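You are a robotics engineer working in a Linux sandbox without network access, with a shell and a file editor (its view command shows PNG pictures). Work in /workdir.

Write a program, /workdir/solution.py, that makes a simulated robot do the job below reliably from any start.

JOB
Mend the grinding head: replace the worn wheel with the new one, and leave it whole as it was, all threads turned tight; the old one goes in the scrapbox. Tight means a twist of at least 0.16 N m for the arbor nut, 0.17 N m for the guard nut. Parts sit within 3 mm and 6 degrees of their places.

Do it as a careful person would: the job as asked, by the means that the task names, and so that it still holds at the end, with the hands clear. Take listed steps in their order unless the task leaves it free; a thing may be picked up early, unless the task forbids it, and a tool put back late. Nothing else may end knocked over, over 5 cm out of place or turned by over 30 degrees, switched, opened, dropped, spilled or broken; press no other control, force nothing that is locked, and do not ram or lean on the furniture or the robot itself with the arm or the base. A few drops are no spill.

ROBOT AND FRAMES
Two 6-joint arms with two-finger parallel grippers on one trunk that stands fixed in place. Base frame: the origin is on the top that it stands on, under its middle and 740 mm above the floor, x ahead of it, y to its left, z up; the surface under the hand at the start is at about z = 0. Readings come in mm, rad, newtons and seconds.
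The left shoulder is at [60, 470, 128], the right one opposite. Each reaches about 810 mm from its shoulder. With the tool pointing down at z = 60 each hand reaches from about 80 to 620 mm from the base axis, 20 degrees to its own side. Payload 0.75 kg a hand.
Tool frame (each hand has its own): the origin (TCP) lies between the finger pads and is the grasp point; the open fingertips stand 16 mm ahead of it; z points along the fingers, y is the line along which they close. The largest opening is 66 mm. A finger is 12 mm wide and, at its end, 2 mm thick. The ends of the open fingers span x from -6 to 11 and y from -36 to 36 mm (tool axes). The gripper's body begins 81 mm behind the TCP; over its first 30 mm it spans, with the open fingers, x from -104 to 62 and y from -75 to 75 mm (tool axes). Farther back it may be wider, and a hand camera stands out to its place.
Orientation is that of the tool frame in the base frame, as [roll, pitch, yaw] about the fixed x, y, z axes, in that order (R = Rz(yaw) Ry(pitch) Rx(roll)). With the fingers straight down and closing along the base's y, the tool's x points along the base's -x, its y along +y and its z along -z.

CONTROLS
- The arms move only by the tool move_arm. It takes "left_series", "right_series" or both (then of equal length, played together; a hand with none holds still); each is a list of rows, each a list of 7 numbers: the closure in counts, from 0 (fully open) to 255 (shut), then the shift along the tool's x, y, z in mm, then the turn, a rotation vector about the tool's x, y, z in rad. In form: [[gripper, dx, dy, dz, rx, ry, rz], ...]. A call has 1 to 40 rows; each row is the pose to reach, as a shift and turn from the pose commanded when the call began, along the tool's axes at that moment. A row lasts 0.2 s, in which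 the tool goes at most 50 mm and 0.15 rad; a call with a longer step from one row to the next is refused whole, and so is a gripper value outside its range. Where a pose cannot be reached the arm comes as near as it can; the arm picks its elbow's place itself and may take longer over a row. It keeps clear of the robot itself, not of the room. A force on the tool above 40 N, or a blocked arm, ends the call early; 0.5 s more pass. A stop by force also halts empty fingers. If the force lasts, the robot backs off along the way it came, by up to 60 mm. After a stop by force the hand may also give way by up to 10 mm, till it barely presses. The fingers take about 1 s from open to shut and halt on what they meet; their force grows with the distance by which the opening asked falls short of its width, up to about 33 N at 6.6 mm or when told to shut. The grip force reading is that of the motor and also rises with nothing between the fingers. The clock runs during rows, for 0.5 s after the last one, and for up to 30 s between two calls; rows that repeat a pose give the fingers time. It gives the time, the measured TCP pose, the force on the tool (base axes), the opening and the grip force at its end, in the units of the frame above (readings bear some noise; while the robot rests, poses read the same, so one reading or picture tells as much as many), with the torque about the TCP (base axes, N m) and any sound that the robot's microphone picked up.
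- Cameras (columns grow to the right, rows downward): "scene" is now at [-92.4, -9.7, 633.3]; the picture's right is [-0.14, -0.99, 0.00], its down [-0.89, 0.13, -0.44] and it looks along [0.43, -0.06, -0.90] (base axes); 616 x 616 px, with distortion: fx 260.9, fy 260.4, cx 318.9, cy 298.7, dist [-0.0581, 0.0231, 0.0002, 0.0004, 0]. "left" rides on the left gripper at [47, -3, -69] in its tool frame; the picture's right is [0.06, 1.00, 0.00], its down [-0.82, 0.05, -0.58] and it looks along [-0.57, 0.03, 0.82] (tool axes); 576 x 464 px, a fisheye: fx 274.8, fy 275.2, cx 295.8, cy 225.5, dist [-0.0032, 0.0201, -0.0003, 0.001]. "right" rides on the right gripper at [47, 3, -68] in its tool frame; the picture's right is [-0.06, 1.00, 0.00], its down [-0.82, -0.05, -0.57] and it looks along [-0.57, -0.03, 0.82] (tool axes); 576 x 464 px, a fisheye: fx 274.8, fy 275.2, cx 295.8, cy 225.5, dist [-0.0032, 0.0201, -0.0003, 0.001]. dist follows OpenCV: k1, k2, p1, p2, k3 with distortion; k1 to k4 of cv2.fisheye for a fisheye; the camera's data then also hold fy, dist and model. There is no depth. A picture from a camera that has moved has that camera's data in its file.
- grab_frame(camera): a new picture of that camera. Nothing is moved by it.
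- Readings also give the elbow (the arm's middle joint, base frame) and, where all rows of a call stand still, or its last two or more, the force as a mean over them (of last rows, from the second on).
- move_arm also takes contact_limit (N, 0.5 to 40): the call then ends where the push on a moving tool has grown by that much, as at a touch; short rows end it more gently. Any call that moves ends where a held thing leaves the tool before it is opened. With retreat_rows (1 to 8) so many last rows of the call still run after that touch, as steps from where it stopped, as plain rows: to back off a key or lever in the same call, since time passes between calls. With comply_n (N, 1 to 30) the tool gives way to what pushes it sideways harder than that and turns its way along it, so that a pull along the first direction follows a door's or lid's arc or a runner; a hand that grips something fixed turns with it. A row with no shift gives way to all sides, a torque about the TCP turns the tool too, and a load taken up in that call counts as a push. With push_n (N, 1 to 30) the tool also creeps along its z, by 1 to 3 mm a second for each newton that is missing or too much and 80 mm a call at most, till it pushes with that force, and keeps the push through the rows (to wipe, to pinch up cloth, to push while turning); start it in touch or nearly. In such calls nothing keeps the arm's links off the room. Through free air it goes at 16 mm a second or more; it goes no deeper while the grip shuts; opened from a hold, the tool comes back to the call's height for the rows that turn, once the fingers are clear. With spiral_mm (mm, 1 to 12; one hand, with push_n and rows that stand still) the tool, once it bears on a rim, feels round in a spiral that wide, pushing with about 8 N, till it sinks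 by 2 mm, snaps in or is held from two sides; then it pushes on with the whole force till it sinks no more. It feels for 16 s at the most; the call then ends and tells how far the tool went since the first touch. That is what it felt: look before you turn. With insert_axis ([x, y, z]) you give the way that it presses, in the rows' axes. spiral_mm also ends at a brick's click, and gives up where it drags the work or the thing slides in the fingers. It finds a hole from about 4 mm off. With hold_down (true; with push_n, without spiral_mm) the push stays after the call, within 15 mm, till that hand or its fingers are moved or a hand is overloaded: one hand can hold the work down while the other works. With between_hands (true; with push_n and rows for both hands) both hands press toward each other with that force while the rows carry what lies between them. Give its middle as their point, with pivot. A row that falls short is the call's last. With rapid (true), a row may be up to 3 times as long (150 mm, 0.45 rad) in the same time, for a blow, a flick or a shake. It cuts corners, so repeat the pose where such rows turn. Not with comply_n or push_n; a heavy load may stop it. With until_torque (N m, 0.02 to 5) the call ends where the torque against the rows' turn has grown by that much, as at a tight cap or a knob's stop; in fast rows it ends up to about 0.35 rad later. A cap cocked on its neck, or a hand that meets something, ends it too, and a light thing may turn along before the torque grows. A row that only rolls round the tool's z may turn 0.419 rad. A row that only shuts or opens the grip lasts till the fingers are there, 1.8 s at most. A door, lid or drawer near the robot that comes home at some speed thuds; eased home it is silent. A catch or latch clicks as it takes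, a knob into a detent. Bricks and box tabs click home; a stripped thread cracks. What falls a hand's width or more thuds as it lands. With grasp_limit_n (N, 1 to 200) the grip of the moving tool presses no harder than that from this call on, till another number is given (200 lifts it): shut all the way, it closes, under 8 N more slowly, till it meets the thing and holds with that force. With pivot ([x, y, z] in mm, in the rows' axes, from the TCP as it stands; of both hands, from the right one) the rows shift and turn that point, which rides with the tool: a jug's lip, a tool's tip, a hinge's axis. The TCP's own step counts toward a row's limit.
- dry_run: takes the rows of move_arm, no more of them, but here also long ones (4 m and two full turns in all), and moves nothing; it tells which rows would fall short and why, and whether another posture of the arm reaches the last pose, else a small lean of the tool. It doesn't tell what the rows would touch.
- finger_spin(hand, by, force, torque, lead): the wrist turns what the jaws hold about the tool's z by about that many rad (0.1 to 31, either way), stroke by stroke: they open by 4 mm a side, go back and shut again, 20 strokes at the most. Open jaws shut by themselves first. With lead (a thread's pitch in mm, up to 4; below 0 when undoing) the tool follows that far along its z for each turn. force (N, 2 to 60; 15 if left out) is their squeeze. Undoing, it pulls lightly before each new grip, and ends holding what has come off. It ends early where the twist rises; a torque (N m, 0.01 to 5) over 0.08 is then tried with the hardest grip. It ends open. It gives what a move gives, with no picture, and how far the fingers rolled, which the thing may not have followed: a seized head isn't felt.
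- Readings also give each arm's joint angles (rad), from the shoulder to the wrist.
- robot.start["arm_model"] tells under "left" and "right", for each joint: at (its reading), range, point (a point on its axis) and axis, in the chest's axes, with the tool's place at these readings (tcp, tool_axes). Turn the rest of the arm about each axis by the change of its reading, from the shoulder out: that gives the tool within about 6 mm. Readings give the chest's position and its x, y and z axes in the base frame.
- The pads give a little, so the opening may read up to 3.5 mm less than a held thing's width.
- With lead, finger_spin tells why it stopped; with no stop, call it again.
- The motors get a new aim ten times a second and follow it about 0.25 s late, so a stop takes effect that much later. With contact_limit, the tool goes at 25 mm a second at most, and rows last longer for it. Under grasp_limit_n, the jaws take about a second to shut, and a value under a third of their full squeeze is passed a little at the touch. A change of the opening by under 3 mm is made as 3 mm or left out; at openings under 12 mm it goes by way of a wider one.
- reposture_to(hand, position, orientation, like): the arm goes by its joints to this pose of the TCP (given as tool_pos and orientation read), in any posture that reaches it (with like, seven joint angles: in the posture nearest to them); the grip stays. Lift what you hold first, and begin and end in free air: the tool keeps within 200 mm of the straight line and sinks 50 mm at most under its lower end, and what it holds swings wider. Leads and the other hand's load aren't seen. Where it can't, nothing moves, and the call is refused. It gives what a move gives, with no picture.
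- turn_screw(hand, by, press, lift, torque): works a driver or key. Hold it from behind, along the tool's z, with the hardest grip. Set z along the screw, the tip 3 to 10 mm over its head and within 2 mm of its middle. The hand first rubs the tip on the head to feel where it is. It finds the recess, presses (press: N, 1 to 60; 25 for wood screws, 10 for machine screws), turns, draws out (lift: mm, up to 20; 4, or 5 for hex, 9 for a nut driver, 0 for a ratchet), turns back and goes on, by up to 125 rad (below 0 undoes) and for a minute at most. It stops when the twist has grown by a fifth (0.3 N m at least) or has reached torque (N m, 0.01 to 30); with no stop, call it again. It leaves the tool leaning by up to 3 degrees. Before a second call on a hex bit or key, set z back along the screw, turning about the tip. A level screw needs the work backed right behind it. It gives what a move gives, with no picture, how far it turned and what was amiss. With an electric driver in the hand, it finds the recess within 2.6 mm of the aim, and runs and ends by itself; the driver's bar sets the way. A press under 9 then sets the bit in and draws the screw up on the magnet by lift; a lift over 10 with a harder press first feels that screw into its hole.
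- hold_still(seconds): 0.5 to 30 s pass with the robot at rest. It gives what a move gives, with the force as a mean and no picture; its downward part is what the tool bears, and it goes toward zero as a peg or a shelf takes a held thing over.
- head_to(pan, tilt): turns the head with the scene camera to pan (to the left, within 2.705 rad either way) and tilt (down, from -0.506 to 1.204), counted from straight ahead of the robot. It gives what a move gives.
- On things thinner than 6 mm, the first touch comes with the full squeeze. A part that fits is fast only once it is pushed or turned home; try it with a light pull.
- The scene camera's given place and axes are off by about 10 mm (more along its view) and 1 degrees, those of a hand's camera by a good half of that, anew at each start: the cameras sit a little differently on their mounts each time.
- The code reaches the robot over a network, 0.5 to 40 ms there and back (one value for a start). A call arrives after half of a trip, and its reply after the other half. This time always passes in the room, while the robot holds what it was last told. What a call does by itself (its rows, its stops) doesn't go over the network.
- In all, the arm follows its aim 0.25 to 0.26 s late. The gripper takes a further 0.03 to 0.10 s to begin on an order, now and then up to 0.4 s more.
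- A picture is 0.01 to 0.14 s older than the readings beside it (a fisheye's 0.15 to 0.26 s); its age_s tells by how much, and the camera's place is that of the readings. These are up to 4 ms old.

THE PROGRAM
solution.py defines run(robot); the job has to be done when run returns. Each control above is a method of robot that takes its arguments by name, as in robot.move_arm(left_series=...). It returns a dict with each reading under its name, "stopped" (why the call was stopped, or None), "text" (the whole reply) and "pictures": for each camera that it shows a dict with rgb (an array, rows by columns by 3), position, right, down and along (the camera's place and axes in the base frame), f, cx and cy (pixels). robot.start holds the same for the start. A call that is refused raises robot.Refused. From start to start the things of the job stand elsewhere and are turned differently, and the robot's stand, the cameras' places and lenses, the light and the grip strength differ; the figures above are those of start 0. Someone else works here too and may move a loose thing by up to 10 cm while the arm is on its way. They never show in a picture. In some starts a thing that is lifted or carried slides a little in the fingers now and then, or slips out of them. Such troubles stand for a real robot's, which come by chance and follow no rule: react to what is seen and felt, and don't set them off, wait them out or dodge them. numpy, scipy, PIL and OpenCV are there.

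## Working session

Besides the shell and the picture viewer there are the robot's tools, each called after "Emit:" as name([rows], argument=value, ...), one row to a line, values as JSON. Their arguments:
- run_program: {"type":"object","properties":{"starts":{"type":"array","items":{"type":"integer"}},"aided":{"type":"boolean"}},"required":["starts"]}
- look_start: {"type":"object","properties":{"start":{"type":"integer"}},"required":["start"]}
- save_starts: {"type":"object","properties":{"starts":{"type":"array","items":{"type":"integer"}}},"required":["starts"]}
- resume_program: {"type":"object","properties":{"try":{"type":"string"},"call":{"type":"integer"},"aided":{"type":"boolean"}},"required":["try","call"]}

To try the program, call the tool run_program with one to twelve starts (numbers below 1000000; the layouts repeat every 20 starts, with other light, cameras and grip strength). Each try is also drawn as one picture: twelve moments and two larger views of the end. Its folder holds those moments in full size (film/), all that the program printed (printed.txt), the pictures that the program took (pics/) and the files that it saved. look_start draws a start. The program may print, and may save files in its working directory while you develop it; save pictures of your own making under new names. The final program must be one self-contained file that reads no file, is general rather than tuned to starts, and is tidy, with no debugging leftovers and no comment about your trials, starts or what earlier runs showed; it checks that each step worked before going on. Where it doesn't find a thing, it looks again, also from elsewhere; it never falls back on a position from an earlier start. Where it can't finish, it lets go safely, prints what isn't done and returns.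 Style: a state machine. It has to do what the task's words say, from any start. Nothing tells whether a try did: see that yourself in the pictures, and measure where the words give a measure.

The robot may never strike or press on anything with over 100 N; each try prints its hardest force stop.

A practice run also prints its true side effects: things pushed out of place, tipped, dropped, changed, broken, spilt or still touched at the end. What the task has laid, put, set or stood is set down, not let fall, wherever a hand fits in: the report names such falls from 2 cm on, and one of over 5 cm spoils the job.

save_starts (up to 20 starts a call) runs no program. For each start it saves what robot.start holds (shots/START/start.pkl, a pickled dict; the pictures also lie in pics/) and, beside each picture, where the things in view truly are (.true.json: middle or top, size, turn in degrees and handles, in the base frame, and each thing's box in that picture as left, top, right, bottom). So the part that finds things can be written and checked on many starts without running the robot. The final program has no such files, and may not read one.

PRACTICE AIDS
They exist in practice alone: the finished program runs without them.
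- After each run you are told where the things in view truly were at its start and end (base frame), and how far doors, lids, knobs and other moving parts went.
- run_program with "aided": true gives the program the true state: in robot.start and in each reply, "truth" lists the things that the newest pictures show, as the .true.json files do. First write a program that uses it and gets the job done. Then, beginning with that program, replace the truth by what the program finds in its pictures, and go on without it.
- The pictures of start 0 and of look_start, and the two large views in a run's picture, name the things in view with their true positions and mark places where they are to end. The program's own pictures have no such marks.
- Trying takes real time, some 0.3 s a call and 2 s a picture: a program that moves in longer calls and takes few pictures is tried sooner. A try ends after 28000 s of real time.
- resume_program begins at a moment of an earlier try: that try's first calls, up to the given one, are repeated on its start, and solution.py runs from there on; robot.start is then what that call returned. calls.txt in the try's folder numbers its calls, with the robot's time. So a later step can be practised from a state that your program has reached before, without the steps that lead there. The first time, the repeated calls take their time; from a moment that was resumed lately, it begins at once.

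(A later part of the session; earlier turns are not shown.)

```bash
cd /workdir; cat src/a_geom.py src/b_parts.py
```

```text
"""Changes the wheel of the grinding head.

All work is done in the frame of the head: origin on the bench under the arbor, y along the guard, z up (mm).
The hand cameras fit edge models of the parts; that tells where the parts are and corrects the arms' readings.
"""
from itertools import product

import cv2
import numpy as np
from scipy.linalg import block_diag
from scipy.spatial import cKDTree
from scipy.spatial.transform import Rotation

# ---------------------------------------------------------------- geometry

DOWN = np.diag([-1.0, 1.0, -1.0])
UP = np.array([0.0, 0.0, 1.0])


class Trouble(Exception):
    """A step did not work."""


def rot(vector):
    return cv2.Rodrigues(np.asarray(vector, float))[0]


def rotvec(matrix):
    return Rotation.from_matrix(matrix).as_rotvec()


def pose(rotation, position):
    out = np.eye(4)
    out[:3, :3], out[:3, 3] = rotation, position
    return out


def at(x, y, z, yaw=0.0):
    return pose(rot([0, 0, yaw]), [x, y, z])


def spun(frame, angle):
    return pose(rot([0, 0, angle]) @ frame[:3, :3], frame[:3, 3])


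def twist(x):
    return pose(rot(x[3:6]), x[:3])


def untwist(frame):
    return np.r_[frame[:3, 3], rotvec(frame[:3, :3])]


def inv(frame):
    return pose(frame[:3, :3].T, -frame[:3, :3].T @ frame[:3, 3])


def apply(frame, points):
    return np.asarray(points, float) @ frame[:3, :3].T + frame[:3, 3]


def shifted(frame, x=0.0, y=0.0, z=0.0):
    return pose(frame[:3, :3], frame[:3, 3] + [x, y, z])


def tipped(yaw, lean):
    return rot([0, 0, yaw]) @ rot([0, lean, 0])


def hand_down(position, yaw, lean=0.0):
    return pose(tipped(yaw, lean) @ DOWN, position)


def backed(tool, distance):
    return tool @ at(0, 0, -distance)


def heading(frame):
    """Turn about the vertical of a part or tool whose y axis is level."""
    return np.arctan2(-frame[0, 1], frame[1, 1])


def tilt(frame):
    """How far a part is tipped over about its y axis."""
    return np.arctan2(-frame[2, 0], frame[2, 2])


def is_upright(frame):
    return frame[2, 2] > np.cos(0.2)


def is_level(frame):
    """Whether a part stands upright or upside down."""
    return abs(frame[2, 2]) > np.cos(0.2)


def wrap(angle):
    return (angle + np.pi) % (2 * np.pi) - np.pi


def norm(vectors):
    return np.sqrt(np.einsum('...i,...i', vectors, vectors))


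def difference(target, frame):
    return np.r_[target[:3, 3] - frame[:3, 3], rotvec(target[:3, :3] @ frame[:3, :3].T)]


def apart(one, other):
    """Distance along the bench."""
    return norm(one[:2, 3] - other[:2, 3])


# ---------------------------------------------------------------- shapes of the parts

COLOURS = {'wood': (150, 112, 62), 'lit wood': (188, 140, 78), 'green': (98, 115, 92), 'orange': (190, 68, 24),
           'black': (42, 40, 38), 'steel': (128, 120, 102), 'bright steel': (170, 165, 150), 'brass': (170, 125, 20),
           'worn': (70, 60, 52), 'pink': (215, 130, 130), 'blue': (55, 100, 140), 'red': (120, 24, 20),
           'hole': (40, 32, 25), 'paper': (215, 210, 195), 'unknown': (0, 0, 0)}
MATERIALS = list(COLOURS)
LOG_COLOURS = np.log(np.array(list(COLOURS.values())) + 8.0)
WOOD, UNKNOWN = MATERIALS.index('wood'), MATERIALS.index('unknown')


class Block:
    def __init__(self, material, low, high):
        self.material, self.low, self.high = MATERIALS.index(material), np.array(low, float), np.array(high, float)

    def span(self, origin, rays):
        a, b = (self.low - origin) / rays, (self.high - origin) / rays
        return np.minimum(a, b).max(1), np.maximum(a, b).min(1)

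    def outline(self, eye):
        points, tangents = [], []
        flat = self.high[2] - self.low[2] < 0.5
        for axis in range(3 - flat):
            length = self.high[axis] - self.low[axis]
            count = int(np.clip(length / 3.7 + 0.13, 2, 40))
            for first in (self.low, self.high):
                for second in (self.low, self.high):
                    line = np.tile(first, (count, 1))
                    line[:, (axis + 2) % 3] = second[(axis + 2) % 3]
                    line[:, axis] = self.low[axis] + length * (np.arange(count) + 0.5) / count
                    if not flat or line[0, 2] == self.high[2]:
                        points.append(line)
                        tangents.append(np.tile(np.eye(3)[axis], (count, 1)))
        return np.vstack(points), np.vstack(tangents)

    def cloud(self):
        ticks = [np.linspace(low, high, int((high - low) / 8) + 2) for low, high in zip(self.low, self.high)]
        points = np.stack(np.meshgrid(*ticks), -1).reshape(-1, 3)
        return points[((points == self.low) | (points == self.high)).any(1)]


class Round:
    """An upright cylinder, or a cone where the top has a radius of its own."""

    def __init__(self, material, radius, bottom, top, x=0.0, y=0.0, top_radius=None):
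        self.material, self.radius, self.bottom, self.top = MATERIALS.index(material), radius, bottom, top
        self.middle = np.array([x, y], float)
        self.slope = 0.0 if top_radius is None else (top_radius - radius) / (top - bottom)
        self.low, self.high = np.r_[self.middle - radius, bottom], np.r_[self.middle + radius, top]

    def radius_at(self, z):
        return self.radius + self.slope * (z - self.bottom)

    def span(self, origin, rays):
        low, high = (self.bottom - origin[2]) / rays[:, 2], (self.top - origin[2]) / rays[:, 2]
        offset, radius, growth = origin[:2] - self.middle, self.radius_at(origin[2]), self.slope * rays[:, 2]
        a = rays[:, 0] ** 2 + rays[:, 1] ** 2 - growth ** 2
        b = rays[:, :2] @ offset - radius * growth
        root = np.sqrt(b * b - a * (offset @ offset - radius ** 2))
        enter = np.where((a > 0) | (growth > 0), (-b - root) / a, -np.inf)
        leave = np.where((a > 0) | (growth < 0), (-b + root) / a, np.inf)
        return np.maximum(np.minimum(low, high), enter), np.minimum(np.maximum(low, high), leave)

    def surface(self, angle, z):
        angle, z = np.broadcast_arrays(angle, z)
        radius = self.radius_at(z)
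        return np.c_[self.middle[0] + radius * np.cos(angle), self.middle[1] + radius * np.sin(angle), z]

    def outline(self, eye):
        points, tangents = [], []
        angles = np.linspace(0, 2 * np.pi, int(np.clip(self.radius * 3.3 + 0.137, 12, 60)), endpoint=False)
        for z in (self.top, self.bottom)[:1 + (self.top - self.bottom > 0.5)]:
            points.append(self.surface(angles, z))
            tangents.append(np.c_[-np.sin(angles), np.cos(angles), 0 * angles])
        count = int((self.top - self.bottom) / 2.3 + 0.137)
        if count:
            heights = self.bottom + (self.top - self.bottom) * (np.arange(count) + 0.5) / count
            offset = eye[:2] - self.middle
            aside = np.arccos(np.clip(self.radius_at(eye[2]) / (norm(offset) + 1e-6), -1, 1))
            for angle in np.arctan2(offset[1], offset[0]) + np.array([-aside, aside]):
                points.append(self.surface(angle, heights))
                tangents.append(np.tile([self.slope * np.cos(angle), self.slope * np.sin(angle), 1], (count, 1)))
        return np.vstack(points), np.vstack(tangents)

    def cloud(self):
        angles, heights = np.meshgrid(np.linspace(0, 2 * np.pi, int(self.radius) + 5),
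                                      np.linspace(self.bottom, self.top, int((self.top - self.bottom) / 8) + 2))
        rim = self.surface(angles.ravel(), heights.ravel())
        return np.vstack([rim, [[*self.middle, z] for z in heights[:, 0]]])


def timber(low, high):
    """A wooden block; it stands out from the bench only by its brighter top."""
    return [Block('wood', low, high), Block('lit wood', [*low[:2], high[2]], [*high[:2], high[2] + 0.01])]


POST_Y = 74.0
STUD_TOP = 127.0
SPINDLE_TOP = 90.0
PLATE_TOP = 13.7
BOARD_TOP = 10.0
REST_ON_BOARD = at(40, 0, BOARD_TOP)
GUARD_ON_REST = at(-1, 0, 64)
BOX_FLOOR = 4.0
THREAD_TURNS = 6.2
NUT_TILTS = (0.985, np.pi / 2, 2.45)
DISC_TILTS = (0.4, 1.1, np.pi / 2)

HEAD = [Block('green', [-54.3, -99, 0], [54.3, 99, PLATE_TOP]), Round('green', 36, PLATE_TOP, 34, top_radius=32),
        Block('unknown', [-54.5, -48, 0], [-53.3, 48, 12.7]), Block('unknown', [30, -9, 15], [52, 9, 32]),
        Round('steel', 18, 39, 45), Round('steel', 8, 45, 72), Round('steel', 5, 72, SPINDLE_TOP),
        *[Round('bright steel', 4.5, PLATE_TOP, 15.4, x, y) for x in (-43.2, 43.2) for y in (-88.2, 88.2)],
        *[Round('steel', 8.9, PLATE_TOP, 105, 0, y) for y in (-POST_Y, POST_Y)],
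        *[Round('unknown', 3, 105, STUD_TOP, 0, y) for y in (-POST_Y, POST_Y)]]
GUARD = [Block('orange', [-15.9, -90, 0], [15.9, 90, 5]), Round('orange', 41.8, -2.8, 0),
         Round('black', 6.7, 5, 16), Round('black', 12.7, 16, 28), Round('black', 12.7, 28, 30.3, top_radius=10.8),
         Block('unknown', [0, -42, -60], [12, -38, -3]), Block('unknown', [0, 38, -60], [12, 42, -3]),
         Block('unknown', [12, -40, -60], [30, -28, -3]), Block('unknown', [12, 28, -60], [30, 40, -3]),
         Block('unknown', [28, -30, -60], [42, 30, -3])]
GUARD_NUT = [Round('black', 8.3, 0, 5.9), Round('black', 12.2, 5.9, 16.3),
             *[Round('black', 3.7, z, z + 0.01) for z in (-0.01, 16.3)]]
ARBOR_NUT = [Round('brass', 10, 0, 7.5), Round('brass', 14.7, 7.5, 17.5),
             *[Round('brass', 5.8, z, z + 0.01) for z in (-0.01, 17.5)]]
FLANGE = [Round('steel', 18, 0, 9.99), Round('bright steel', 18, 9.99, 10), Round('bright steel', 8.8, 10, 10.01)]
WORN_WHEEL = [Round('worn', 27.5, 0, 19.9), Round('worn', 19.5, 19.9, 19.95), Round('worn', 8.6, 19.95, 19.96)]
NEW_WHEEL = [Round('pink', 28, 0, 19.5), Round('blue', 19.3, 19.5, 19.55), Round('hole', 8.5, 19.55, 19.6)]
SCRAPBOX = [Block('red', [-59, -59, 0], [59, 59, BOX_FLOOR]),
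            *[Block('red', [x - 1.5, -59, 0], [x + 1.5, 59, 34]) for x in (-57.5, 57.5)],
            *[Block('red', [-59, y - 1.5, 0], [59, y + 1.5, 34]) for y in (-57.5, 57.5)],
            *[Round('unknown', 4.5, 0, 35, x, y) for x in (-56, 56) for y in (-56, 56)],
            *[Block('unknown', [x - 0.2, -45, 0], [x + 0.2, 45, 30]) for x in (-59.2, 59.2)],
            *[Block('unknown', [-45, y - 0.2, 0], [45, y + 0.2, 30]) for y in (-59.2, 59.2)]]
BOARD = [*timber([-110, -115, 0], [110, 115, BOARD_TOP]),
         *[Round('unknown', 2.5, BOARD_TOP, 18, -76, y) for y in (26, 76)]]
REST = timber([-26, -66, 0], [-19, 66, 20]) + timber([-18, -66, 0], [18, -50, 64]) + timber([-18, 50, 0], [18, 66, 64])
LEAFLET = [Block('paper', [0, -210, 0], [1, 210, 297])]
LEAFLET_LEAN = twist([0, 0, 0, 0, 0.47, 0])
TRUNK = [Round('unknown', 38, 0, 40), *[Round('unknown', 28, z, z + 60, -0.145 * (z + 30)) for z in range(40, 400, 60)]]


class Part:
    """A thing with its shape and its pose: in the head's frame, or in the tool's frame of the arm that holds it."""

    def __init__(self, name, solids, place=None):
        self.name, self.solids, self.pose = name, solids, place
        self.holder, self.seated, self.lost, self.round = None, False, False, False
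        self.cloud = np.vstack([solid.cloud() for solid in solids])
        self.top = self.cloud[:, 2].max()

    def places_on_pin(self):
        return []

    def is_on_pin(self, place):
        return any(norm((place - other)[:3, 3]) < 5.5 for other in self.places_on_pin()) and is_upright(place)

    def lies_loose(self, place):
        """Whether it is a round piece off its pin, which may lie in any way."""
        return self.round and not self.is_on_pin(place)

    def move_to(self, place):
        self.pose, self.seated, self.lost = self.tidied(place), self.is_on_pin(place), False

    def tidied(self, place):
        """The same lie, with the y axis level if the part is round."""
        axis = place[:3, 2]
        if not self.round:
            return place
        if is_upright(place):
            return at(*place[:3, 3], heading(place))
        return pose(tipped(np.arctan2(axis[1], axis[0]), np.pi if is_level(place) else np.arccos(axis[2])), place[:3, 3])


class Piece(Part):
    """A part that the hands take.

    level: its height on the head. pin: the top of the pin that it slides over. width: what the fingers close on.
    waist, grip: the heights over its origin of the middle of that, and of the grasp point. pitch: that of its thread.
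    """

    def __init__(self, name, solids, y, level, pin, width, waist, grip, pitch=0.0):
        super().__init__(name, solids, at(0, y, level))
        self.seat, self.pin, self.width, self.waist, self.grip, self.pitch = self.pose, pin, width, waist, grip, pitch
        self.seated, self.round, self.gripped = True, solids is not GUARD, None

    def places_on_pin(self):
        return [shifted(self.seat, z=z) for z in np.arange(0, self.pin - self.seat[2, 3], 4.0)]

    def over_seat(self):
        return shifted(self.seat, z=self.pin + 4 - self.seat[2, 3])

    def landing(self):
        """Where it comes to rest when it is slid over its pin: a nut does so on the start of its thread."""
        return shifted(self.seat, z=THREAD_TURNS * self.pitch)

    def middle(self, place):
        return apply(place, self.waist * UP)

    def bottom(self, place):
        return apply(place, self.cloud)[:, 2].min()

    def laid(self, rotation, spot):
        """Its pose when it lies on that spot, turned so."""
        place = pose(rotation, spot - rotation @ UP * self.waist)
        return shifted(place, z=spot[2] - self.bottom(place))

    def postures(self, count):
        """The ways in which it may come to lie after a fall; the tipped ones in so many directions."""
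        level = [tipped(0, 0), tipped(0, np.pi)][:1 + bool(self.pitch)]
        return level + [tipped(yaw, lean) for yaw in np.arange(count) * 2 * np.pi / count
                        for lean in (NUT_TILTS if self.pitch else DISC_TILTS)]
```

```bash
cd /workdir; cat src/c_vision.py
```

```text
# ---------------------------------------------------------------- pictures

FINGER_EDGES = np.array([[[6.2, 0, 16], [-0.8, 0, 16]], [[-3.1, 0.35, 11.75], [-25.5, 6.6, -50.2]],
                         [[9.05, 3.45, 12.45], [16.8, 20.4, -26.25]], [[9.95, 6.5, -43.1], [16.15, 7.35, -49.7]],
                         [[12.7, 7.6, -55.55], [5.2, 7.35, -55.6]], [[-18.85, 7.75, -62.2], [-18.95, 7.75, -68.5]]])
FINGER_EDGE_POINTS = (6, 30, 20, 8, 8, 8)
FINGER_EDGE_SIDES = (1, 1, -1, 1, 1, 1)
FINGER_OUTLINE = np.array([[8.5, 0, 16], [-1.7, 0, 16], [-26, 6.6, -51], [-26, 7, -57], [-19, 7.7, -62], [-19, 8, -72],
                           [0, 20, -85], [18, 28, -72], [18, 28, -59], [25, 28, -52], [24, 28, -44], [18.5, 24, -35]])
HUE_FIRST = np.eye(3) - 0.2
FAINT = 0.5


class View:
    """One picture, with its lens and the camera's pose as the robot reads it."""

    def __init__(self, picture):
        self.image = cv2.GaussianBlur(picture['rgb'].astype(np.float32), (0, 0), 0.8)
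        self.focal = np.array([picture['f'], picture['fy']])
        self.centre = np.array([picture['cx'], picture['cy']])
        self.dist, self.fisheye = np.array(picture['dist']), picture['model'] == 'fisheye'
        axes = np.array([picture['right'], picture['down'], picture['along']]).T
        self.read_pose = pose(Rotation.from_matrix(axes).as_matrix(), picture['position'])
        self.camera = self.read_pose
        self.free = np.zeros(self.image.shape[:2], np.uint8)
        self.free[4:-4, 4:-4] = 1

    def stretch(self, r):
        k, r2 = self.dist, r * r
        return 1 + r2 * (k[0] + r2 * (k[1] + (r2 * (k[2] + r2 * k[3]) if self.fisheye else 0)))

    def project(self, points):
        side = norm(points[..., :2]) + 1e-9
        angle = np.arctan2(side, points[..., 2])
        r = angle if self.fisheye else np.tan(np.minimum(angle, 1.2))
        return points[..., :2] * (r * self.stretch(r) / side)[..., None] * self.focal + self.centre

    def rays(self, pixels):
        flat = (np.asarray(pixels, float) - self.centre) / self.focal
        r = seen = norm(flat) + 1e-9
        for _ in range(8):
            r = seen / self.stretch(r)
        angle = r if self.fisheye else np.arctan(r)
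        return np.concatenate([flat * (np.sin(angle) / seen)[..., None], np.cos(angle)[..., None]], -1)

    def on_level(self, pixels, z):
        rays, eye = self.rays(pixels) @ self.camera[:3, :3].T, self.camera[:3, 3]
        return eye + rays * ((z - eye[2]) / np.minimum(rays[..., 2], -1e-3))[..., None]

    def normals(self, points, tangents):
        pixels = self.project(points)
        along = self.project(points + 0.05 * tangents) - pixels
        along /= norm(along)[:, None] + 1e-12
        return pixels, np.c_[-along[:, 1], along[:, 0]]

    def sensitivity(self, points, normals):
        """How far an edge moves across itself, in pixels, for each mm that its point moves."""
        here = self.project(points)
        return np.stack([((self.project(points + step) - here) * normals).sum(1) / 1e-3
                         for step in np.eye(3) * 1e-3], 1)

    def hide_fingers(self, mount, opening):
        self.free[:] = 0
        cv2.circle(self.free, tuple(int(c) for c in self.centre), 280, 1, -1)
        self.free[:4] = self.free[-30:] = self.free[:, :4] = self.free[:, -4:] = 0
        outline = np.linspace(FINGER_OUTLINE, np.roll(FINGER_OUTLINE, -1, 0), 8, axis=1).reshape(-1, 3)
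        for side in (-1, 1):
            pixels = self.project(apply(inv(mount), (outline + [0, opening / 2, 0]) * [1, side, 1]))
            cv2.fillPoly(self.free, [pixels.round().astype(np.int32)], 0)
            cv2.polylines(self.free, [pixels.round().astype(np.int32)], True, 0, 7)

    def is_free(self, pixels):
        return sample(self.free, pixels[None], cv2.INTER_NEAREST)[0] > 0

    def find_edges(self, pixels, normals, steps, reach):
        """Offset across each edge to the best change of colour like steps (zero: any change), and how good it is."""
        offsets = np.arange(-reach - 3, reach + 4)
        profile = sample(self.image, pixels[:, None] + offsets[None, :, None] * normals[:, None])
        slope = norm(profile[:, 4:-2] - profile[:, 2:-4])
        shade = np.log(profile + 8) @ HUE_FIRST
        change = (shade[:, 5:-1] + shade[:, 6:] - shade[:, :-6] - shade[:, 1:-5]) / 2
        score = np.where(steps.any(1)[:, None], likeness(change, steps[:, None]), 1) * np.clip(slope / 15, 0, 1)
        score[:, 1:-1] *= (slope[:, 1:-1] >= slope[:, :-2]) & (slope[:, 1:-1] >= slope[:, 2:])
        score[:, [0, -1]] = 0
        best = np.clip(np.argmax(score * np.exp(-0.5 * (offsets[3:-3] / reach) ** 2), 1), 1, 2 * reach - 1)
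        before, top, after = (slope[np.arange(len(best)), best + i] for i in (-1, 0, 1))
        fine = np.clip(0.5 * (before - after) / np.minimum(before - 2 * top + after, -1e-9), -1, 1)
        return best - reach + fine, score[np.arange(len(best)), best]


def sample(image, pixels, mode=cv2.INTER_LINEAR):
    return cv2.remap(image, pixels.astype(np.float32), None, mode, borderMode=cv2.BORDER_REPLICATE)


def likeness(change, steps):
    """How well each change of shade agrees with the expected step of colour, from 0 to 1."""
    wanted = steps @ HUE_FIRST
    size = norm(wanted) + 1e-9
    along = (change * wanted).sum(-1) / size
    return np.clip(along / size / 0.6, 0, 1) * np.clip((along / (norm(change) + 1e-6) - 0.3) / 0.5, 0, 1)


def same_hue(one, other):
    change = one - other
    return norm(change - change.mean(-1, keepdims=True)) < 0.3


def robust_step(jacobian, offsets, scores, reach, state, stiffness):
    """The change of state that brings the edges onto those found, held by the prior's stiffness; and its spread."""
    step = np.zeros(len(state))
    for scale in np.maximum(reach / np.array([1, 2, 4, 6, 6]), 0.7):
        weights = scores / (1 + ((offsets - jacobian @ step) / scale) ** 2) ** 2 / max(1, scale) ** 2
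        spread = np.linalg.inv(jacobian.T @ (jacobian * weights[:, None]) + stiffness)
        step = spread @ (jacobian.T @ (weights * offsets) - stiffness @ state)
    return step, spread


def fit_mount(view, given, opening):
    """The camera's true pose in the tool's frame, from the edges of the open fingers; and the share that fits."""
    lines = [(np.linspace(*edge + [0, opening / 2, 0], count) * [1, side, 1],
              np.tile((edge[1] - edge[0]) * [1, side, 1] * side * inward, (count, 1)) / norm(edge[1] - edge[0]))
             for side in (-1, 1) for edge, count, inward in zip(FINGER_EDGES, FINGER_EDGE_POINTS, FINGER_EDGE_SIDES)]
    points, tangents = (np.vstack(column) for column in zip(*lines))
    local = apply(inv(given), points)
    _, normals = view.normals(local, tangents @ given[:3, :3])
    shade = np.log(cv2.GaussianBlur(view.image.mean(2), (0, 0), 2.5) + 10)
    gradient = np.dstack([cv2.Sobel(shade, -1, 1, 0), cv2.Sobel(shade, -1, 0, 1)])
    shifts = np.mgrid[-13:13.1:1, -13:13.1:1, -24:24.1:2].reshape(3, -1).T
    contrast = (sample(gradient, view.project(local[None, ::2] - shifts[:, None])) * normals[::2]).sum(2)
    state = np.r_[shifts[np.clip(contrast, -1, 0.8).mean(1).argmax()], 0, 0, 0]
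    stiffness = np.diag(np.array([8, 8, 15, 0.012, 0.012, 0.012]) ** -2.0)
    for reach in (7, 5, 4, 3, 3):
        mount = given @ twist(state)
        local = apply(inv(mount), points)
        pixels, normals = view.normals(local, tangents @ mount[:3, :3])
        offsets, scores = view.find_edges(pixels, normals, np.full((len(points), 3), 0.7), reach)
        inside = view.is_free(pixels) & (norm(pixels - view.centre) < 282)
        moves = view.sensitivity(local, normals)
        jacobian = -np.c_[moves, np.cross(local, moves)]
        state = state + robust_step(jacobian, offsets, scores * inside, reach, state, stiffness)[0]
    return given @ twist(state), np.mean(((np.abs(offsets) < 0.7) & (scores > 0.2))[inside])


def cast(parts, frames, rays):
    """Material and distance of what each ray from the camera meets first; frames are the parts' poses as it sees them."""
    material, distance = np.full(len(rays), WOOD), np.full(len(rays), np.inf)
    with np.errstate(all='ignore'):
        for part, frame in zip(parts, frames):
            origin, local = inv(frame)[:3, 3], rays @ frame[:3, :3]
            for solid in part.solids:
                enter, leave = solid.span(origin, local)
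                nearer = (enter <= leave) & (enter > 0) & (enter < distance)
                material[nearer], distance[nearer] = solid.material, enter[nearer]
    return material, distance


def visible_edges(view, parts, frames, shown, masked=True):
    """Points on the edges of the shown parts that the picture should show, and the colours on their two sides."""
    points, tangents, owner, crease = [], [], [], []
    for index in shown:
        frame = frames[index]
        creased = masked and isinstance(parts[index], Piece)
        fallen = not is_upright(view.camera @ frame)
        for solid in parts[index].solids:
            if solid.material not in (WOOD, UNKNOWN):
                line, along = solid.outline(inv(frame)[:3, 3])
                points.append(apply(frame, line))
                tangents.append(along @ frame[:3, :3].T)
                owner += [index] * len(line)
                crease += list(((line[:, 2] > parts[index].top - 0.2) | fallen) & creased)
    points = np.vstack(points)
    pixels, normals = view.normals(points, np.vstack(tangents))
    inside = view.is_free(pixels) | (not masked)
    points, pixels, normals, owner, crease = (np.asarray(a)[inside] for a in (points, pixels, normals, owner, crease))
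    beside = pixels[:, None] + np.array([-2.5, -0.25, 0.25, 2.5])[None, :, None] * normals[:, None]
    material, distance = (a.reshape(-1, 4) for a in cast(parts, frames, view.rays(beside.reshape(-1, 2))))
    keep = ((material[:, 0] == material[:, 1]) & (material[:, 2] == material[:, 3]) & (material != UNKNOWN).all(1)
            & ((material[:, 1] != material[:, 2]) | crease) & (distance[:, 1:3].min(1) > 0.975 * norm(points) - 1))
    return points[keep], pixels[keep], normals[keep], LOG_COLOURS[material[keep, 1:3]], owner[keep]


def search(view, part, postures, middle, radius):
    """Poses, best first, at which the picture shows edges like the part's: its postures, shifted along the bench."""
    shade = (np.log(view.image + 8) @ HUE_FIRST).astype(np.float32)
    tile = np.mgrid[-30:30:2.5, -30:30:2.5].reshape(2, -1).T
    found = []
    for posture in postures:
        centre = apply(posture, part.cloud).mean(0)
        for corner in np.mgrid[30:shade.shape[1]:60, 30:shade.shape[0]:60].reshape(2, -1).T:
            spots = view.on_level(corner + tile, centre[2])
            spots = spots[norm(spots[:, :2] - middle[:2]) < radius]
            if len(spots) == 0:
                continue
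            place = shifted(posture, *spots.mean(0) - centre)
            edges = visible_edges(view, [part], [inv(view.camera) @ place], [0], masked=False)
            if len(edges[0]) < 8:
                continue
            points, _, normals, sides, _ = (a[::len(a) // 60 + 1] for a in edges)
            steps = sides[:, 1] - sides[:, 0]
            pixels = view.project(np.float32(points + ((spots - spots.mean(0)) @ view.camera[:3, :3])[:, None]))
            before, after = sample(shade, pixels - 2 * normals), sample(shade, pixels + 2 * normals)
            credible = (norm(steps) > FAINT) | (same_hue(before, sides[:, 0]) & same_hue(after, sides[:, 1]))
            free = sample(view.free, pixels, cv2.INTER_NEAREST)
            scores = (likeness(after - before, steps) * credible * free).sum(1)
            scores = scores / (0.7 * free.sum(1) + 0.3 * len(points))
            found.append((scores.max(), shifted(posture, *spots[scores.argmax()] - centre)))
    return [place for score, place in sorted(found, key=lambda item: -item[0]) if score > 0.2]


class Fit:
    """Moves the camera and the loose parts until the edges of the shown parts lie on those in the picture.

    poses gives each part's pose: in the head's frame, or in the camera's for the part named as held.
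    loose gives for each part that may move its spread along and about the head's axes, or its own if it is held.
    """

    def __init__(self, view, poses, shown, loose, camera_spread, reaches, held=None, first_guess=None):
        parts = list(poses)
        movers = list(loose)
        axes = [np.eye(6) if p is held else np.kron(np.eye(2), poses[p][:3, :3]) for p in movers]
        stiffness = block_diag(np.linalg.inv(camera_spread),
                               *[a.T @ np.diag(np.array(loose[p]) ** -2.0) @ a for p, a in zip(movers, axes)])
        state = np.zeros(len(stiffness))
        if first_guess is not None:
            state[:6] = first_guess
        self.found, self.expected = dict.fromkeys(parts, 0), dict.fromkeys(parts, 0)
        spread = np.linalg.inv(stiffness)
        for reach in (*reaches, None):
            self.shift, self.spread = state[:6], spread[:6, :6]
            self.camera = view.camera @ twist(self.shift)
            self.poses = dict(poses)
            self.poses.update({p: poses[p] @ twist(state[6 * i + 6:6 * i + 12]) for i, p in enumerate(movers)})
            frames = [self.poses[p] if p is held else inv(self.camera) @ self.poses[p] for p in parts]
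            points, pixels, normals, sides, owner = visible_edges(view, parts, frames, [parts.index(p) for p in shown])
            if len(points) < 8:
                return
            offsets, scores = view.find_edges(pixels, normals, sides[:, 1] - sides[:, 0], reach or 3)
            if reach is None:
                break
            moves = view.sensitivity(points, normals)
            jacobian = np.zeros((len(points), len(state)))
            jacobian[:, :6] = -np.c_[moves, np.cross(points, moves)]
            if held in poses:
                jacobian[owner == parts.index(held), :6] = 0
            for i, part in enumerate(movers):
                mine, frame = owner == parts.index(part), frames[parts.index(part)]
                local = moves[mine] @ frame[:3, :3]
                jacobian[mine, 6 * i + 6:6 * i + 12] = np.c_[local, np.cross(apply(inv(frame), points[mine]), local)]
            step, spread = robust_step(jacobian, offsets, scores, reach, state, stiffness)
            state = state + step
        good = (np.abs(offsets) < 1.3) & (scores > 0.3)
        for index, part in enumerate(parts):
            self.found[part], self.expected[part] = int(good[owner == index].sum()), int((owner == index).sum())

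    def evidence(self, part):
        return self.found[part] - 0.35 * self.expected[part]

    def share(self, *parts):
        """The share of these parts' edges that were found."""
        return sum(self.found[p] for p in parts) / (sum(self.expected[p] for p in parts) + 8)
```

```bash
cd /workdir; cat src/d_arm.py
```

```text
# ---------------------------------------------------------------- arms

JOINTS = [0, 1, 3, 4, 5, 6]
SAG = np.array([[0, 0, -0.008, 0, 0, 0], [0, -4.7e-5, 0, 0, 0, 0]])
FRICTION = np.array([[0.0017, 0.0052, 0.0065, 0.0015, 0.003, 0.0028], [0, 3.1e-5, 0, 0, 0, 0]])
WRIST_RANGE = 2.75
REACH = 0.991
EASY_REACH = 0.972
TOUCH = 5.0
FULL_OPENING = 66.0
SHUT = 255
ERROR_SPREAD = np.r_[0.04, 0.02, 0.02, 0.06, 0.04, 0.06, 0.015, 0.015, 12, 12, 3, 0.4, 0.3, 0.5, 0.004, 0.004]
LOCAL_SPREAD = np.array([0.5, 0.5, 0.6, 0.003, 0.003, 0.003])


class Link:
    """The robot's controls, with the newest readings."""

    def __init__(self, robot):
        self.robot, self.readings = robot, robot.start

    def call(self, control, **arguments):
        reply = getattr(self.robot, control)(**arguments)
        if 'left_tool_pos' in reply:
            self.readings = reply
        return reply

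    def picture(self, camera):
        return View(self.call('grab_frame', camera=camera)['pictures'][camera])


class Arm:
    """One arm. A Kalman filter learns from the pictures how its true pose differs from the read one.

    The filter's state: six joint offsets, the flex of shoulder and elbow, the shift of the base, the tool's shift
    and lean, and a remainder that only holds near the last picture.
    """

    def __init__(self, link, side, base):
        self.link, self.side, self.base = link, side, base
        model = link.robot.start['arm_model'][side]
        chest = pose(np.array(link.readings['chest axes']).T, link.readings['chest position'])
        self.zero, self.limits = np.array(model['at'])[JOINTS], np.array(model['range'])[JOINTS]
        self.pivots = apply(chest, np.array(model['point'])[JOINTS])
        self.axes = np.array(model['axis'])[JOINTS] @ chest[:3, :3].T
        self.axes /= norm(self.axes)[:, None]
        self.home = chest @ pose(Rotation.from_matrix(np.array(model['tool_axes']).T).as_matrix(), model['tcp'])
        self.length = norm(self.pivots[2] - self.pivots[1]) + norm(self.pivots[4] - self.pivots[2])
        self.hand = norm(self.home[:3, 3] - self.pivots[4])
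        self.error = np.zeros(22)
        self.error_spread = np.diag(np.r_[ERROR_SPREAD, LOCAL_SPREAD] ** 2)
        self.seen_at = self.joints()
        self.lead, self.push = np.zeros(6), np.zeros(6)
        self.closure, self.mount, self.load, self.corrected = 0, None, None, False

    @property
    def shoulder(self):
        return apply(self.base, self.pivots[1]) + self.error[8:11]

    def read(self, name):
        return self.link.readings[f'{self.side}_{name}']

    def read_pose(self):
        return pose(Rotation.from_euler('xyz', self.read('orientation')).as_matrix(), self.read('tool_pos'))

    def forward(self, joints):
        """The tool's pose in the base frame for these joint readings, and how it moves with each."""
        frame, axes, pivots = np.eye(4), [], []
        for axis, pivot, angle in zip(self.axes, self.pivots, joints - self.zero):
            axes.append(frame[:3, :3] @ axis)
            pivots.append(apply(frame, pivot))
            turn = rot(axis * angle)
            frame = frame @ pose(turn, pivot - turn @ pivot)
        frame = frame @ self.home
        return frame, np.c_[np.cross(axes, frame[:3, 3] - np.array(pivots)), axes].T

    def joints(self):
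        """The joint readings, refined by the finer reading of the tool's pose."""
        joints = np.array(self.read('joint angles'))[JOINTS]
        frame, jacobian = self.forward(joints)
        weights = np.array([0.2, 0.2, 0.2, 0.002, 0.002, 0.002]) ** -2.0
        return joints + np.linalg.solve(jacobian.T @ (jacobian * weights[:, None]) + np.eye(6) / 0.001 ** 2,
                                        jacobian.T @ (weights * difference(self.read_pose(), frame)))

    def truly(self, joints):
        """The tool's true pose in the head's frame, and how it moves with each number of the filter's state."""
        error = self.error
        lever = self.forward(joints)[1][2, 1:3] / 500
        frame, jacobian = self.forward(joints + error[:6] + np.r_[0, error[6:8] * lever, 0, 0, 0])
        frame = self.base @ frame @ twist(np.r_[error[11:16], 0])
        jacobian = np.kron(np.eye(2), self.base[:3, :3]) @ jacobian
        tool = np.kron(np.eye(2), frame[:3, :3])[:, :5]
        frame = pose(rot(error[19:22]) @ frame[:3, :3], frame[:3, 3] + error[8:11] + error[16:19])
        return frame, np.c_[jacobian, jacobian[:, 1:3] * lever, np.eye(6)[:, :3], tool, np.eye(6)]

    def pose(self):
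        return self.truly(self.joints())[0]

    def camera_spread(self):
        """Lets the local remainder fade with the way since the last picture; gives the spread of the camera's pose."""
        joints = self.joints()
        kept = np.r_[np.ones(16), np.full(6, 0.97 * np.exp(-norm((joints - self.seen_at) * [1, 1, 1, 1, 1, 0.3]) / 0.5))]
        self.seen_at, self.error = joints, self.error * kept
        self.error_spread = self.error_spread * np.outer(kept, kept)
        self.error_spread[16:, 16:] += np.diag(LOCAL_SPREAD ** 2 * (1 - kept[16:] ** 2))
        frame, jacobian = self.truly(joints)
        camera = frame @ self.mount
        carry = np.eye(6)
        carry[:3, 3:] = np.cross(np.eye(3), camera[:3, 3] - frame[:3, 3]).T
        self.seen_through = np.kron(np.eye(2), camera[:3, :3].T) @ carry @ jacobian
        return self.seen_through @ self.error_spread @ self.seen_through.T

    def learn(self, fit):
        before = self.seen_through @ self.error_spread @ self.seen_through.T
        gain = self.error_spread @ self.seen_through.T @ np.linalg.inv(before)
        self.error = self.error + gain @ fit.shift
        self.error_spread = self.error_spread - gain @ (before - fit.spread) @ gain.T
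        for _ in range(3):
            frame, jacobian = self.truly(self.seen_at)
            gain = self.error_spread @ jacobian.T @ np.linalg.inv(jacobian @ self.error_spread @ jacobian.T)
            self.error = self.error + gain @ difference(fit.camera @ inv(self.mount), frame)

    def stretch(self, target):
        """How far the wrist lies from the shoulder at this pose, as a share of the stretched arm."""
        return norm(apply(target, [0, 0, -self.hand]) - self.shoulder) / self.length

    def wrist_joints(self, target):
        """About how far the forearm swings, the wrist bends and the hand rolls at this pose."""
        offset = apply(target, [0, 0, -self.hand]) - self.shoulder
        dip = np.arccos(min(1.0, self.stretch(target))) - np.arcsin(offset[2] / norm(offset))
        forearm = tipped(np.arctan2(offset[1], offset[0]), dip)
        ahead, aside, over = target[:3, 2] @ forearm
        swing, bend = np.arctan2(aside, -over), np.arctan2(np.hypot(aside, over), ahead)
        across = target[:3, 1] @ forearm @ rot([swing, 0, 0]) @ rot([0, bend, 0])
        return swing, bend, np.arctan2(across[2], across[1])

    def bends_to(self, target, leeway=0.0):
        swing, bend, roll = self.wrist_joints(target)
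        return abs(swing) < 1.8 + 4 * leeway and 0.25 - leeway < bend < 2.05 + leeway and abs(roll) < WRIST_RANGE + 2 * leeway

    def reaches(self, target):
        return self.stretch(target) < REACH and self.bends_to(target)

    def solve(self, target, joints):
        for _ in range(40):
            frame, jacobian = self.truly(joints)
            miss = difference(target, frame)
            if norm(miss[:3]) < 0.01 and norm(miss[3:]) < 1e-4:
                return joints
            step = np.linalg.solve(jacobian[:, :6], miss)
            joints = joints + step * min(1.0, 0.3 / np.abs(step).max())
            joints[2] = max(joints[2], self.limits[2, 0])
        raise Trouble(f'the {self.side} arm does not reach that far')

    def bearing(self, frame):
        return np.arctan2(*(frame[:2, 3] - self.shoulder[:2])[::-1])

    def wrist(self, frame):
        """The roll of the wrist that this pose takes."""
        return wrap(self.bearing(frame) - heading(frame))

    def line(self, start, target, stride):
        """Poses along the straight way, turning the way that the wrist allows."""
        turn = wrap(self.bearing(target) - self.bearing(start)) - self.wrist(target) + self.wrist(start)
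        lean = rotvec(spun(start, turn)[:3, :3].T @ target[:3, :3])
        shift = target[:3, 3] - start[:3, 3]
        count = int(np.ceil(max(norm(shift) / stride, (abs(turn) + norm(lean)) / 0.11, 1)))
        return [pose(spun(start, share * turn)[:3, :3] @ rot(share * lean), start[:3, 3] + share * shift)
                for share in np.arange(1, count + 1) / count]

    def dead_band(self, joints):
        """Middle and half width of the band in which a joint does not follow its aim; both grow with the reach."""
        lever = np.array([1, abs(self.forward(joints)[1][2, 1])])
        return lever @ SAG, lever @ FRICTION

    def send(self, rows, **options):
        """Plays the rows. Gives whether a limit on the torque ended them; any other stop is a trouble."""
        stopped = self.link.call('move_arm', **{f'{self.side}_series': rows}, **options)['stopped'] or ''
        if stopped:
            self.lead, self.push = -self.dead_band(self.joints())[0], np.zeros(6)
        if self.load and ('left the tool' in stopped or self.read('opening') < self.load.width - 6):
            piece, self.load = self.load, None
            piece.holder, piece.pose, piece.lost = None, self.pose() @ piece.pose, True
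            raise Trouble(f'the {piece.name} slipped out of the fingers')
        if stopped and 'torque grew' not in stopped:
            raise Trouble(f'the {self.side} arm was stopped: {stopped}')
        return bool(stopped)

    def note_aim(self, joints, pressing):
        """Keeps book of how far the joints' aims are ahead of them: within their friction, and beyond it."""
        now = self.joints()
        friction = self.dead_band(now)[1]
        self.lead = np.clip(joints - now, -friction, friction)
        self.push = (joints - now - self.lead) * pressing

    def move(self, *targets, stride=22.0, pressing=False):
        """Goes through the targets in straight lines. Each joint's aim leads by its friction, so that it keeps to the way.

        A pressing move keeps up the push that the last one left; any other lets it off.
        """
        joints = self.joints()
        aim = self.forward(joints + self.dead_band(joints)[0] + self.lead + self.push)[0]
        lead, push, aims = self.lead, self.push * pressing, []
        for start, target in zip((self.pose(), *targets), targets):
            for frame in self.line(start, target, stride):
                last, joints = joints, self.solve(frame, joints)
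                sag, friction = self.dead_band(joints)
                lead = np.clip(lead + 10 * (joints - last), -friction, friction)
                aims.append(self.forward(joints + sag + lead + push)[0])
            aims.append(aims[-1])
        for first in range(0, len(aims), 40):
            chunk = aims[first:first + 40]
            self.send([[self.closure, *untwist(inv(aim) @ frame).tolist()] for frame in chunk])
            aim = chunk[-1]
        self.note_aim(joints + lead + push, pressing)

    def settle(self, target, within=0.6, tries=6):
        """Corrects the pose until the tool is at the target."""
        for _ in range(tries):
            if self.miss(target) < within:
                return
            self.move(target, stride=7.0)
        if self.miss(target) > within + 4:
            raise Trouble(f'the {self.side} hand does not get to its place')

    def miss(self, target):
        miss = difference(target, self.pose())
        return max(norm(miss[:2]), 0.6 * abs(miss[2]), 60 * norm(miss[3:]))

    def lift(self, height):
        self.move(self.raised(self.pose(), height, REACH), stride=6.0)

    def raised(self, frame, height, limit):
        """The pose that much higher, or as high as the arm reaches."""
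        while height > 0 and self.stretch(shifted(frame, z=height)) > limit:
            height -= 2
        return shifted(frame, z=max(0, height))

    def lower(self, target, guided=-np.inf):
        """Steps down until the hand bears on something, then eases off. Gives how far over the target that is.

        Below the height guided the hand goes where the pin leads it.
        """
        unloaded = None
        for _ in range(60):
            now = self.pose()
            over = now[2, 3] - target[2, 3]
            if over < -6:
                break
            step = shifted(target, z=over - np.clip(over / 3, 1.5, 5))
            if now[2, 3] < guided:
                step[:2, 3] = now[:2, 3]
            self.move(step, pressing=True)
            force = self.read('contact_force')[2]
            unloaded = min(force, 2.0) if unloaded is None else unloaded
            if force > unloaded + TOUCH:
                break
        self.move(self.pose())
        return self.pose()[2, 3] - target[2, 3]

    def aim_fingers(self, opening):
        self.closure = SHUT if opening is None else max(0, int(round(SHUT * (1 - opening / FULL_OPENING))))

    def grip(self, opening=None):
        """Opens the fingers to that width, or shuts them; gives the width that they end at."""
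        self.aim_fingers(opening)
        self.roll(0.0)
        return self.read('opening')

    def roll(self, angle, sink=0.0, step=0.41, **options):
        """Turns the tool about its own axis while it sinks along it; a positive angle tightens a thread."""
        joints = self.joints()
        frame, jacobian = self.forward(joints)
        aim = joints + self.lead + self.push + np.linalg.solve(jacobian, np.r_[sink * frame[:3, 2], 0, 0, 0])
        shares = [*np.linspace(0, 1, int(abs(angle) / step) + 2), 1]
        stopped = self.send([[self.closure, 0, 0, sink * share, 0, 0, angle * share] for share in shares], **options)
        if not stopped:
            self.note_aim(np.r_[aim[:5], self.joints()[5]], True)
        return stopped
```

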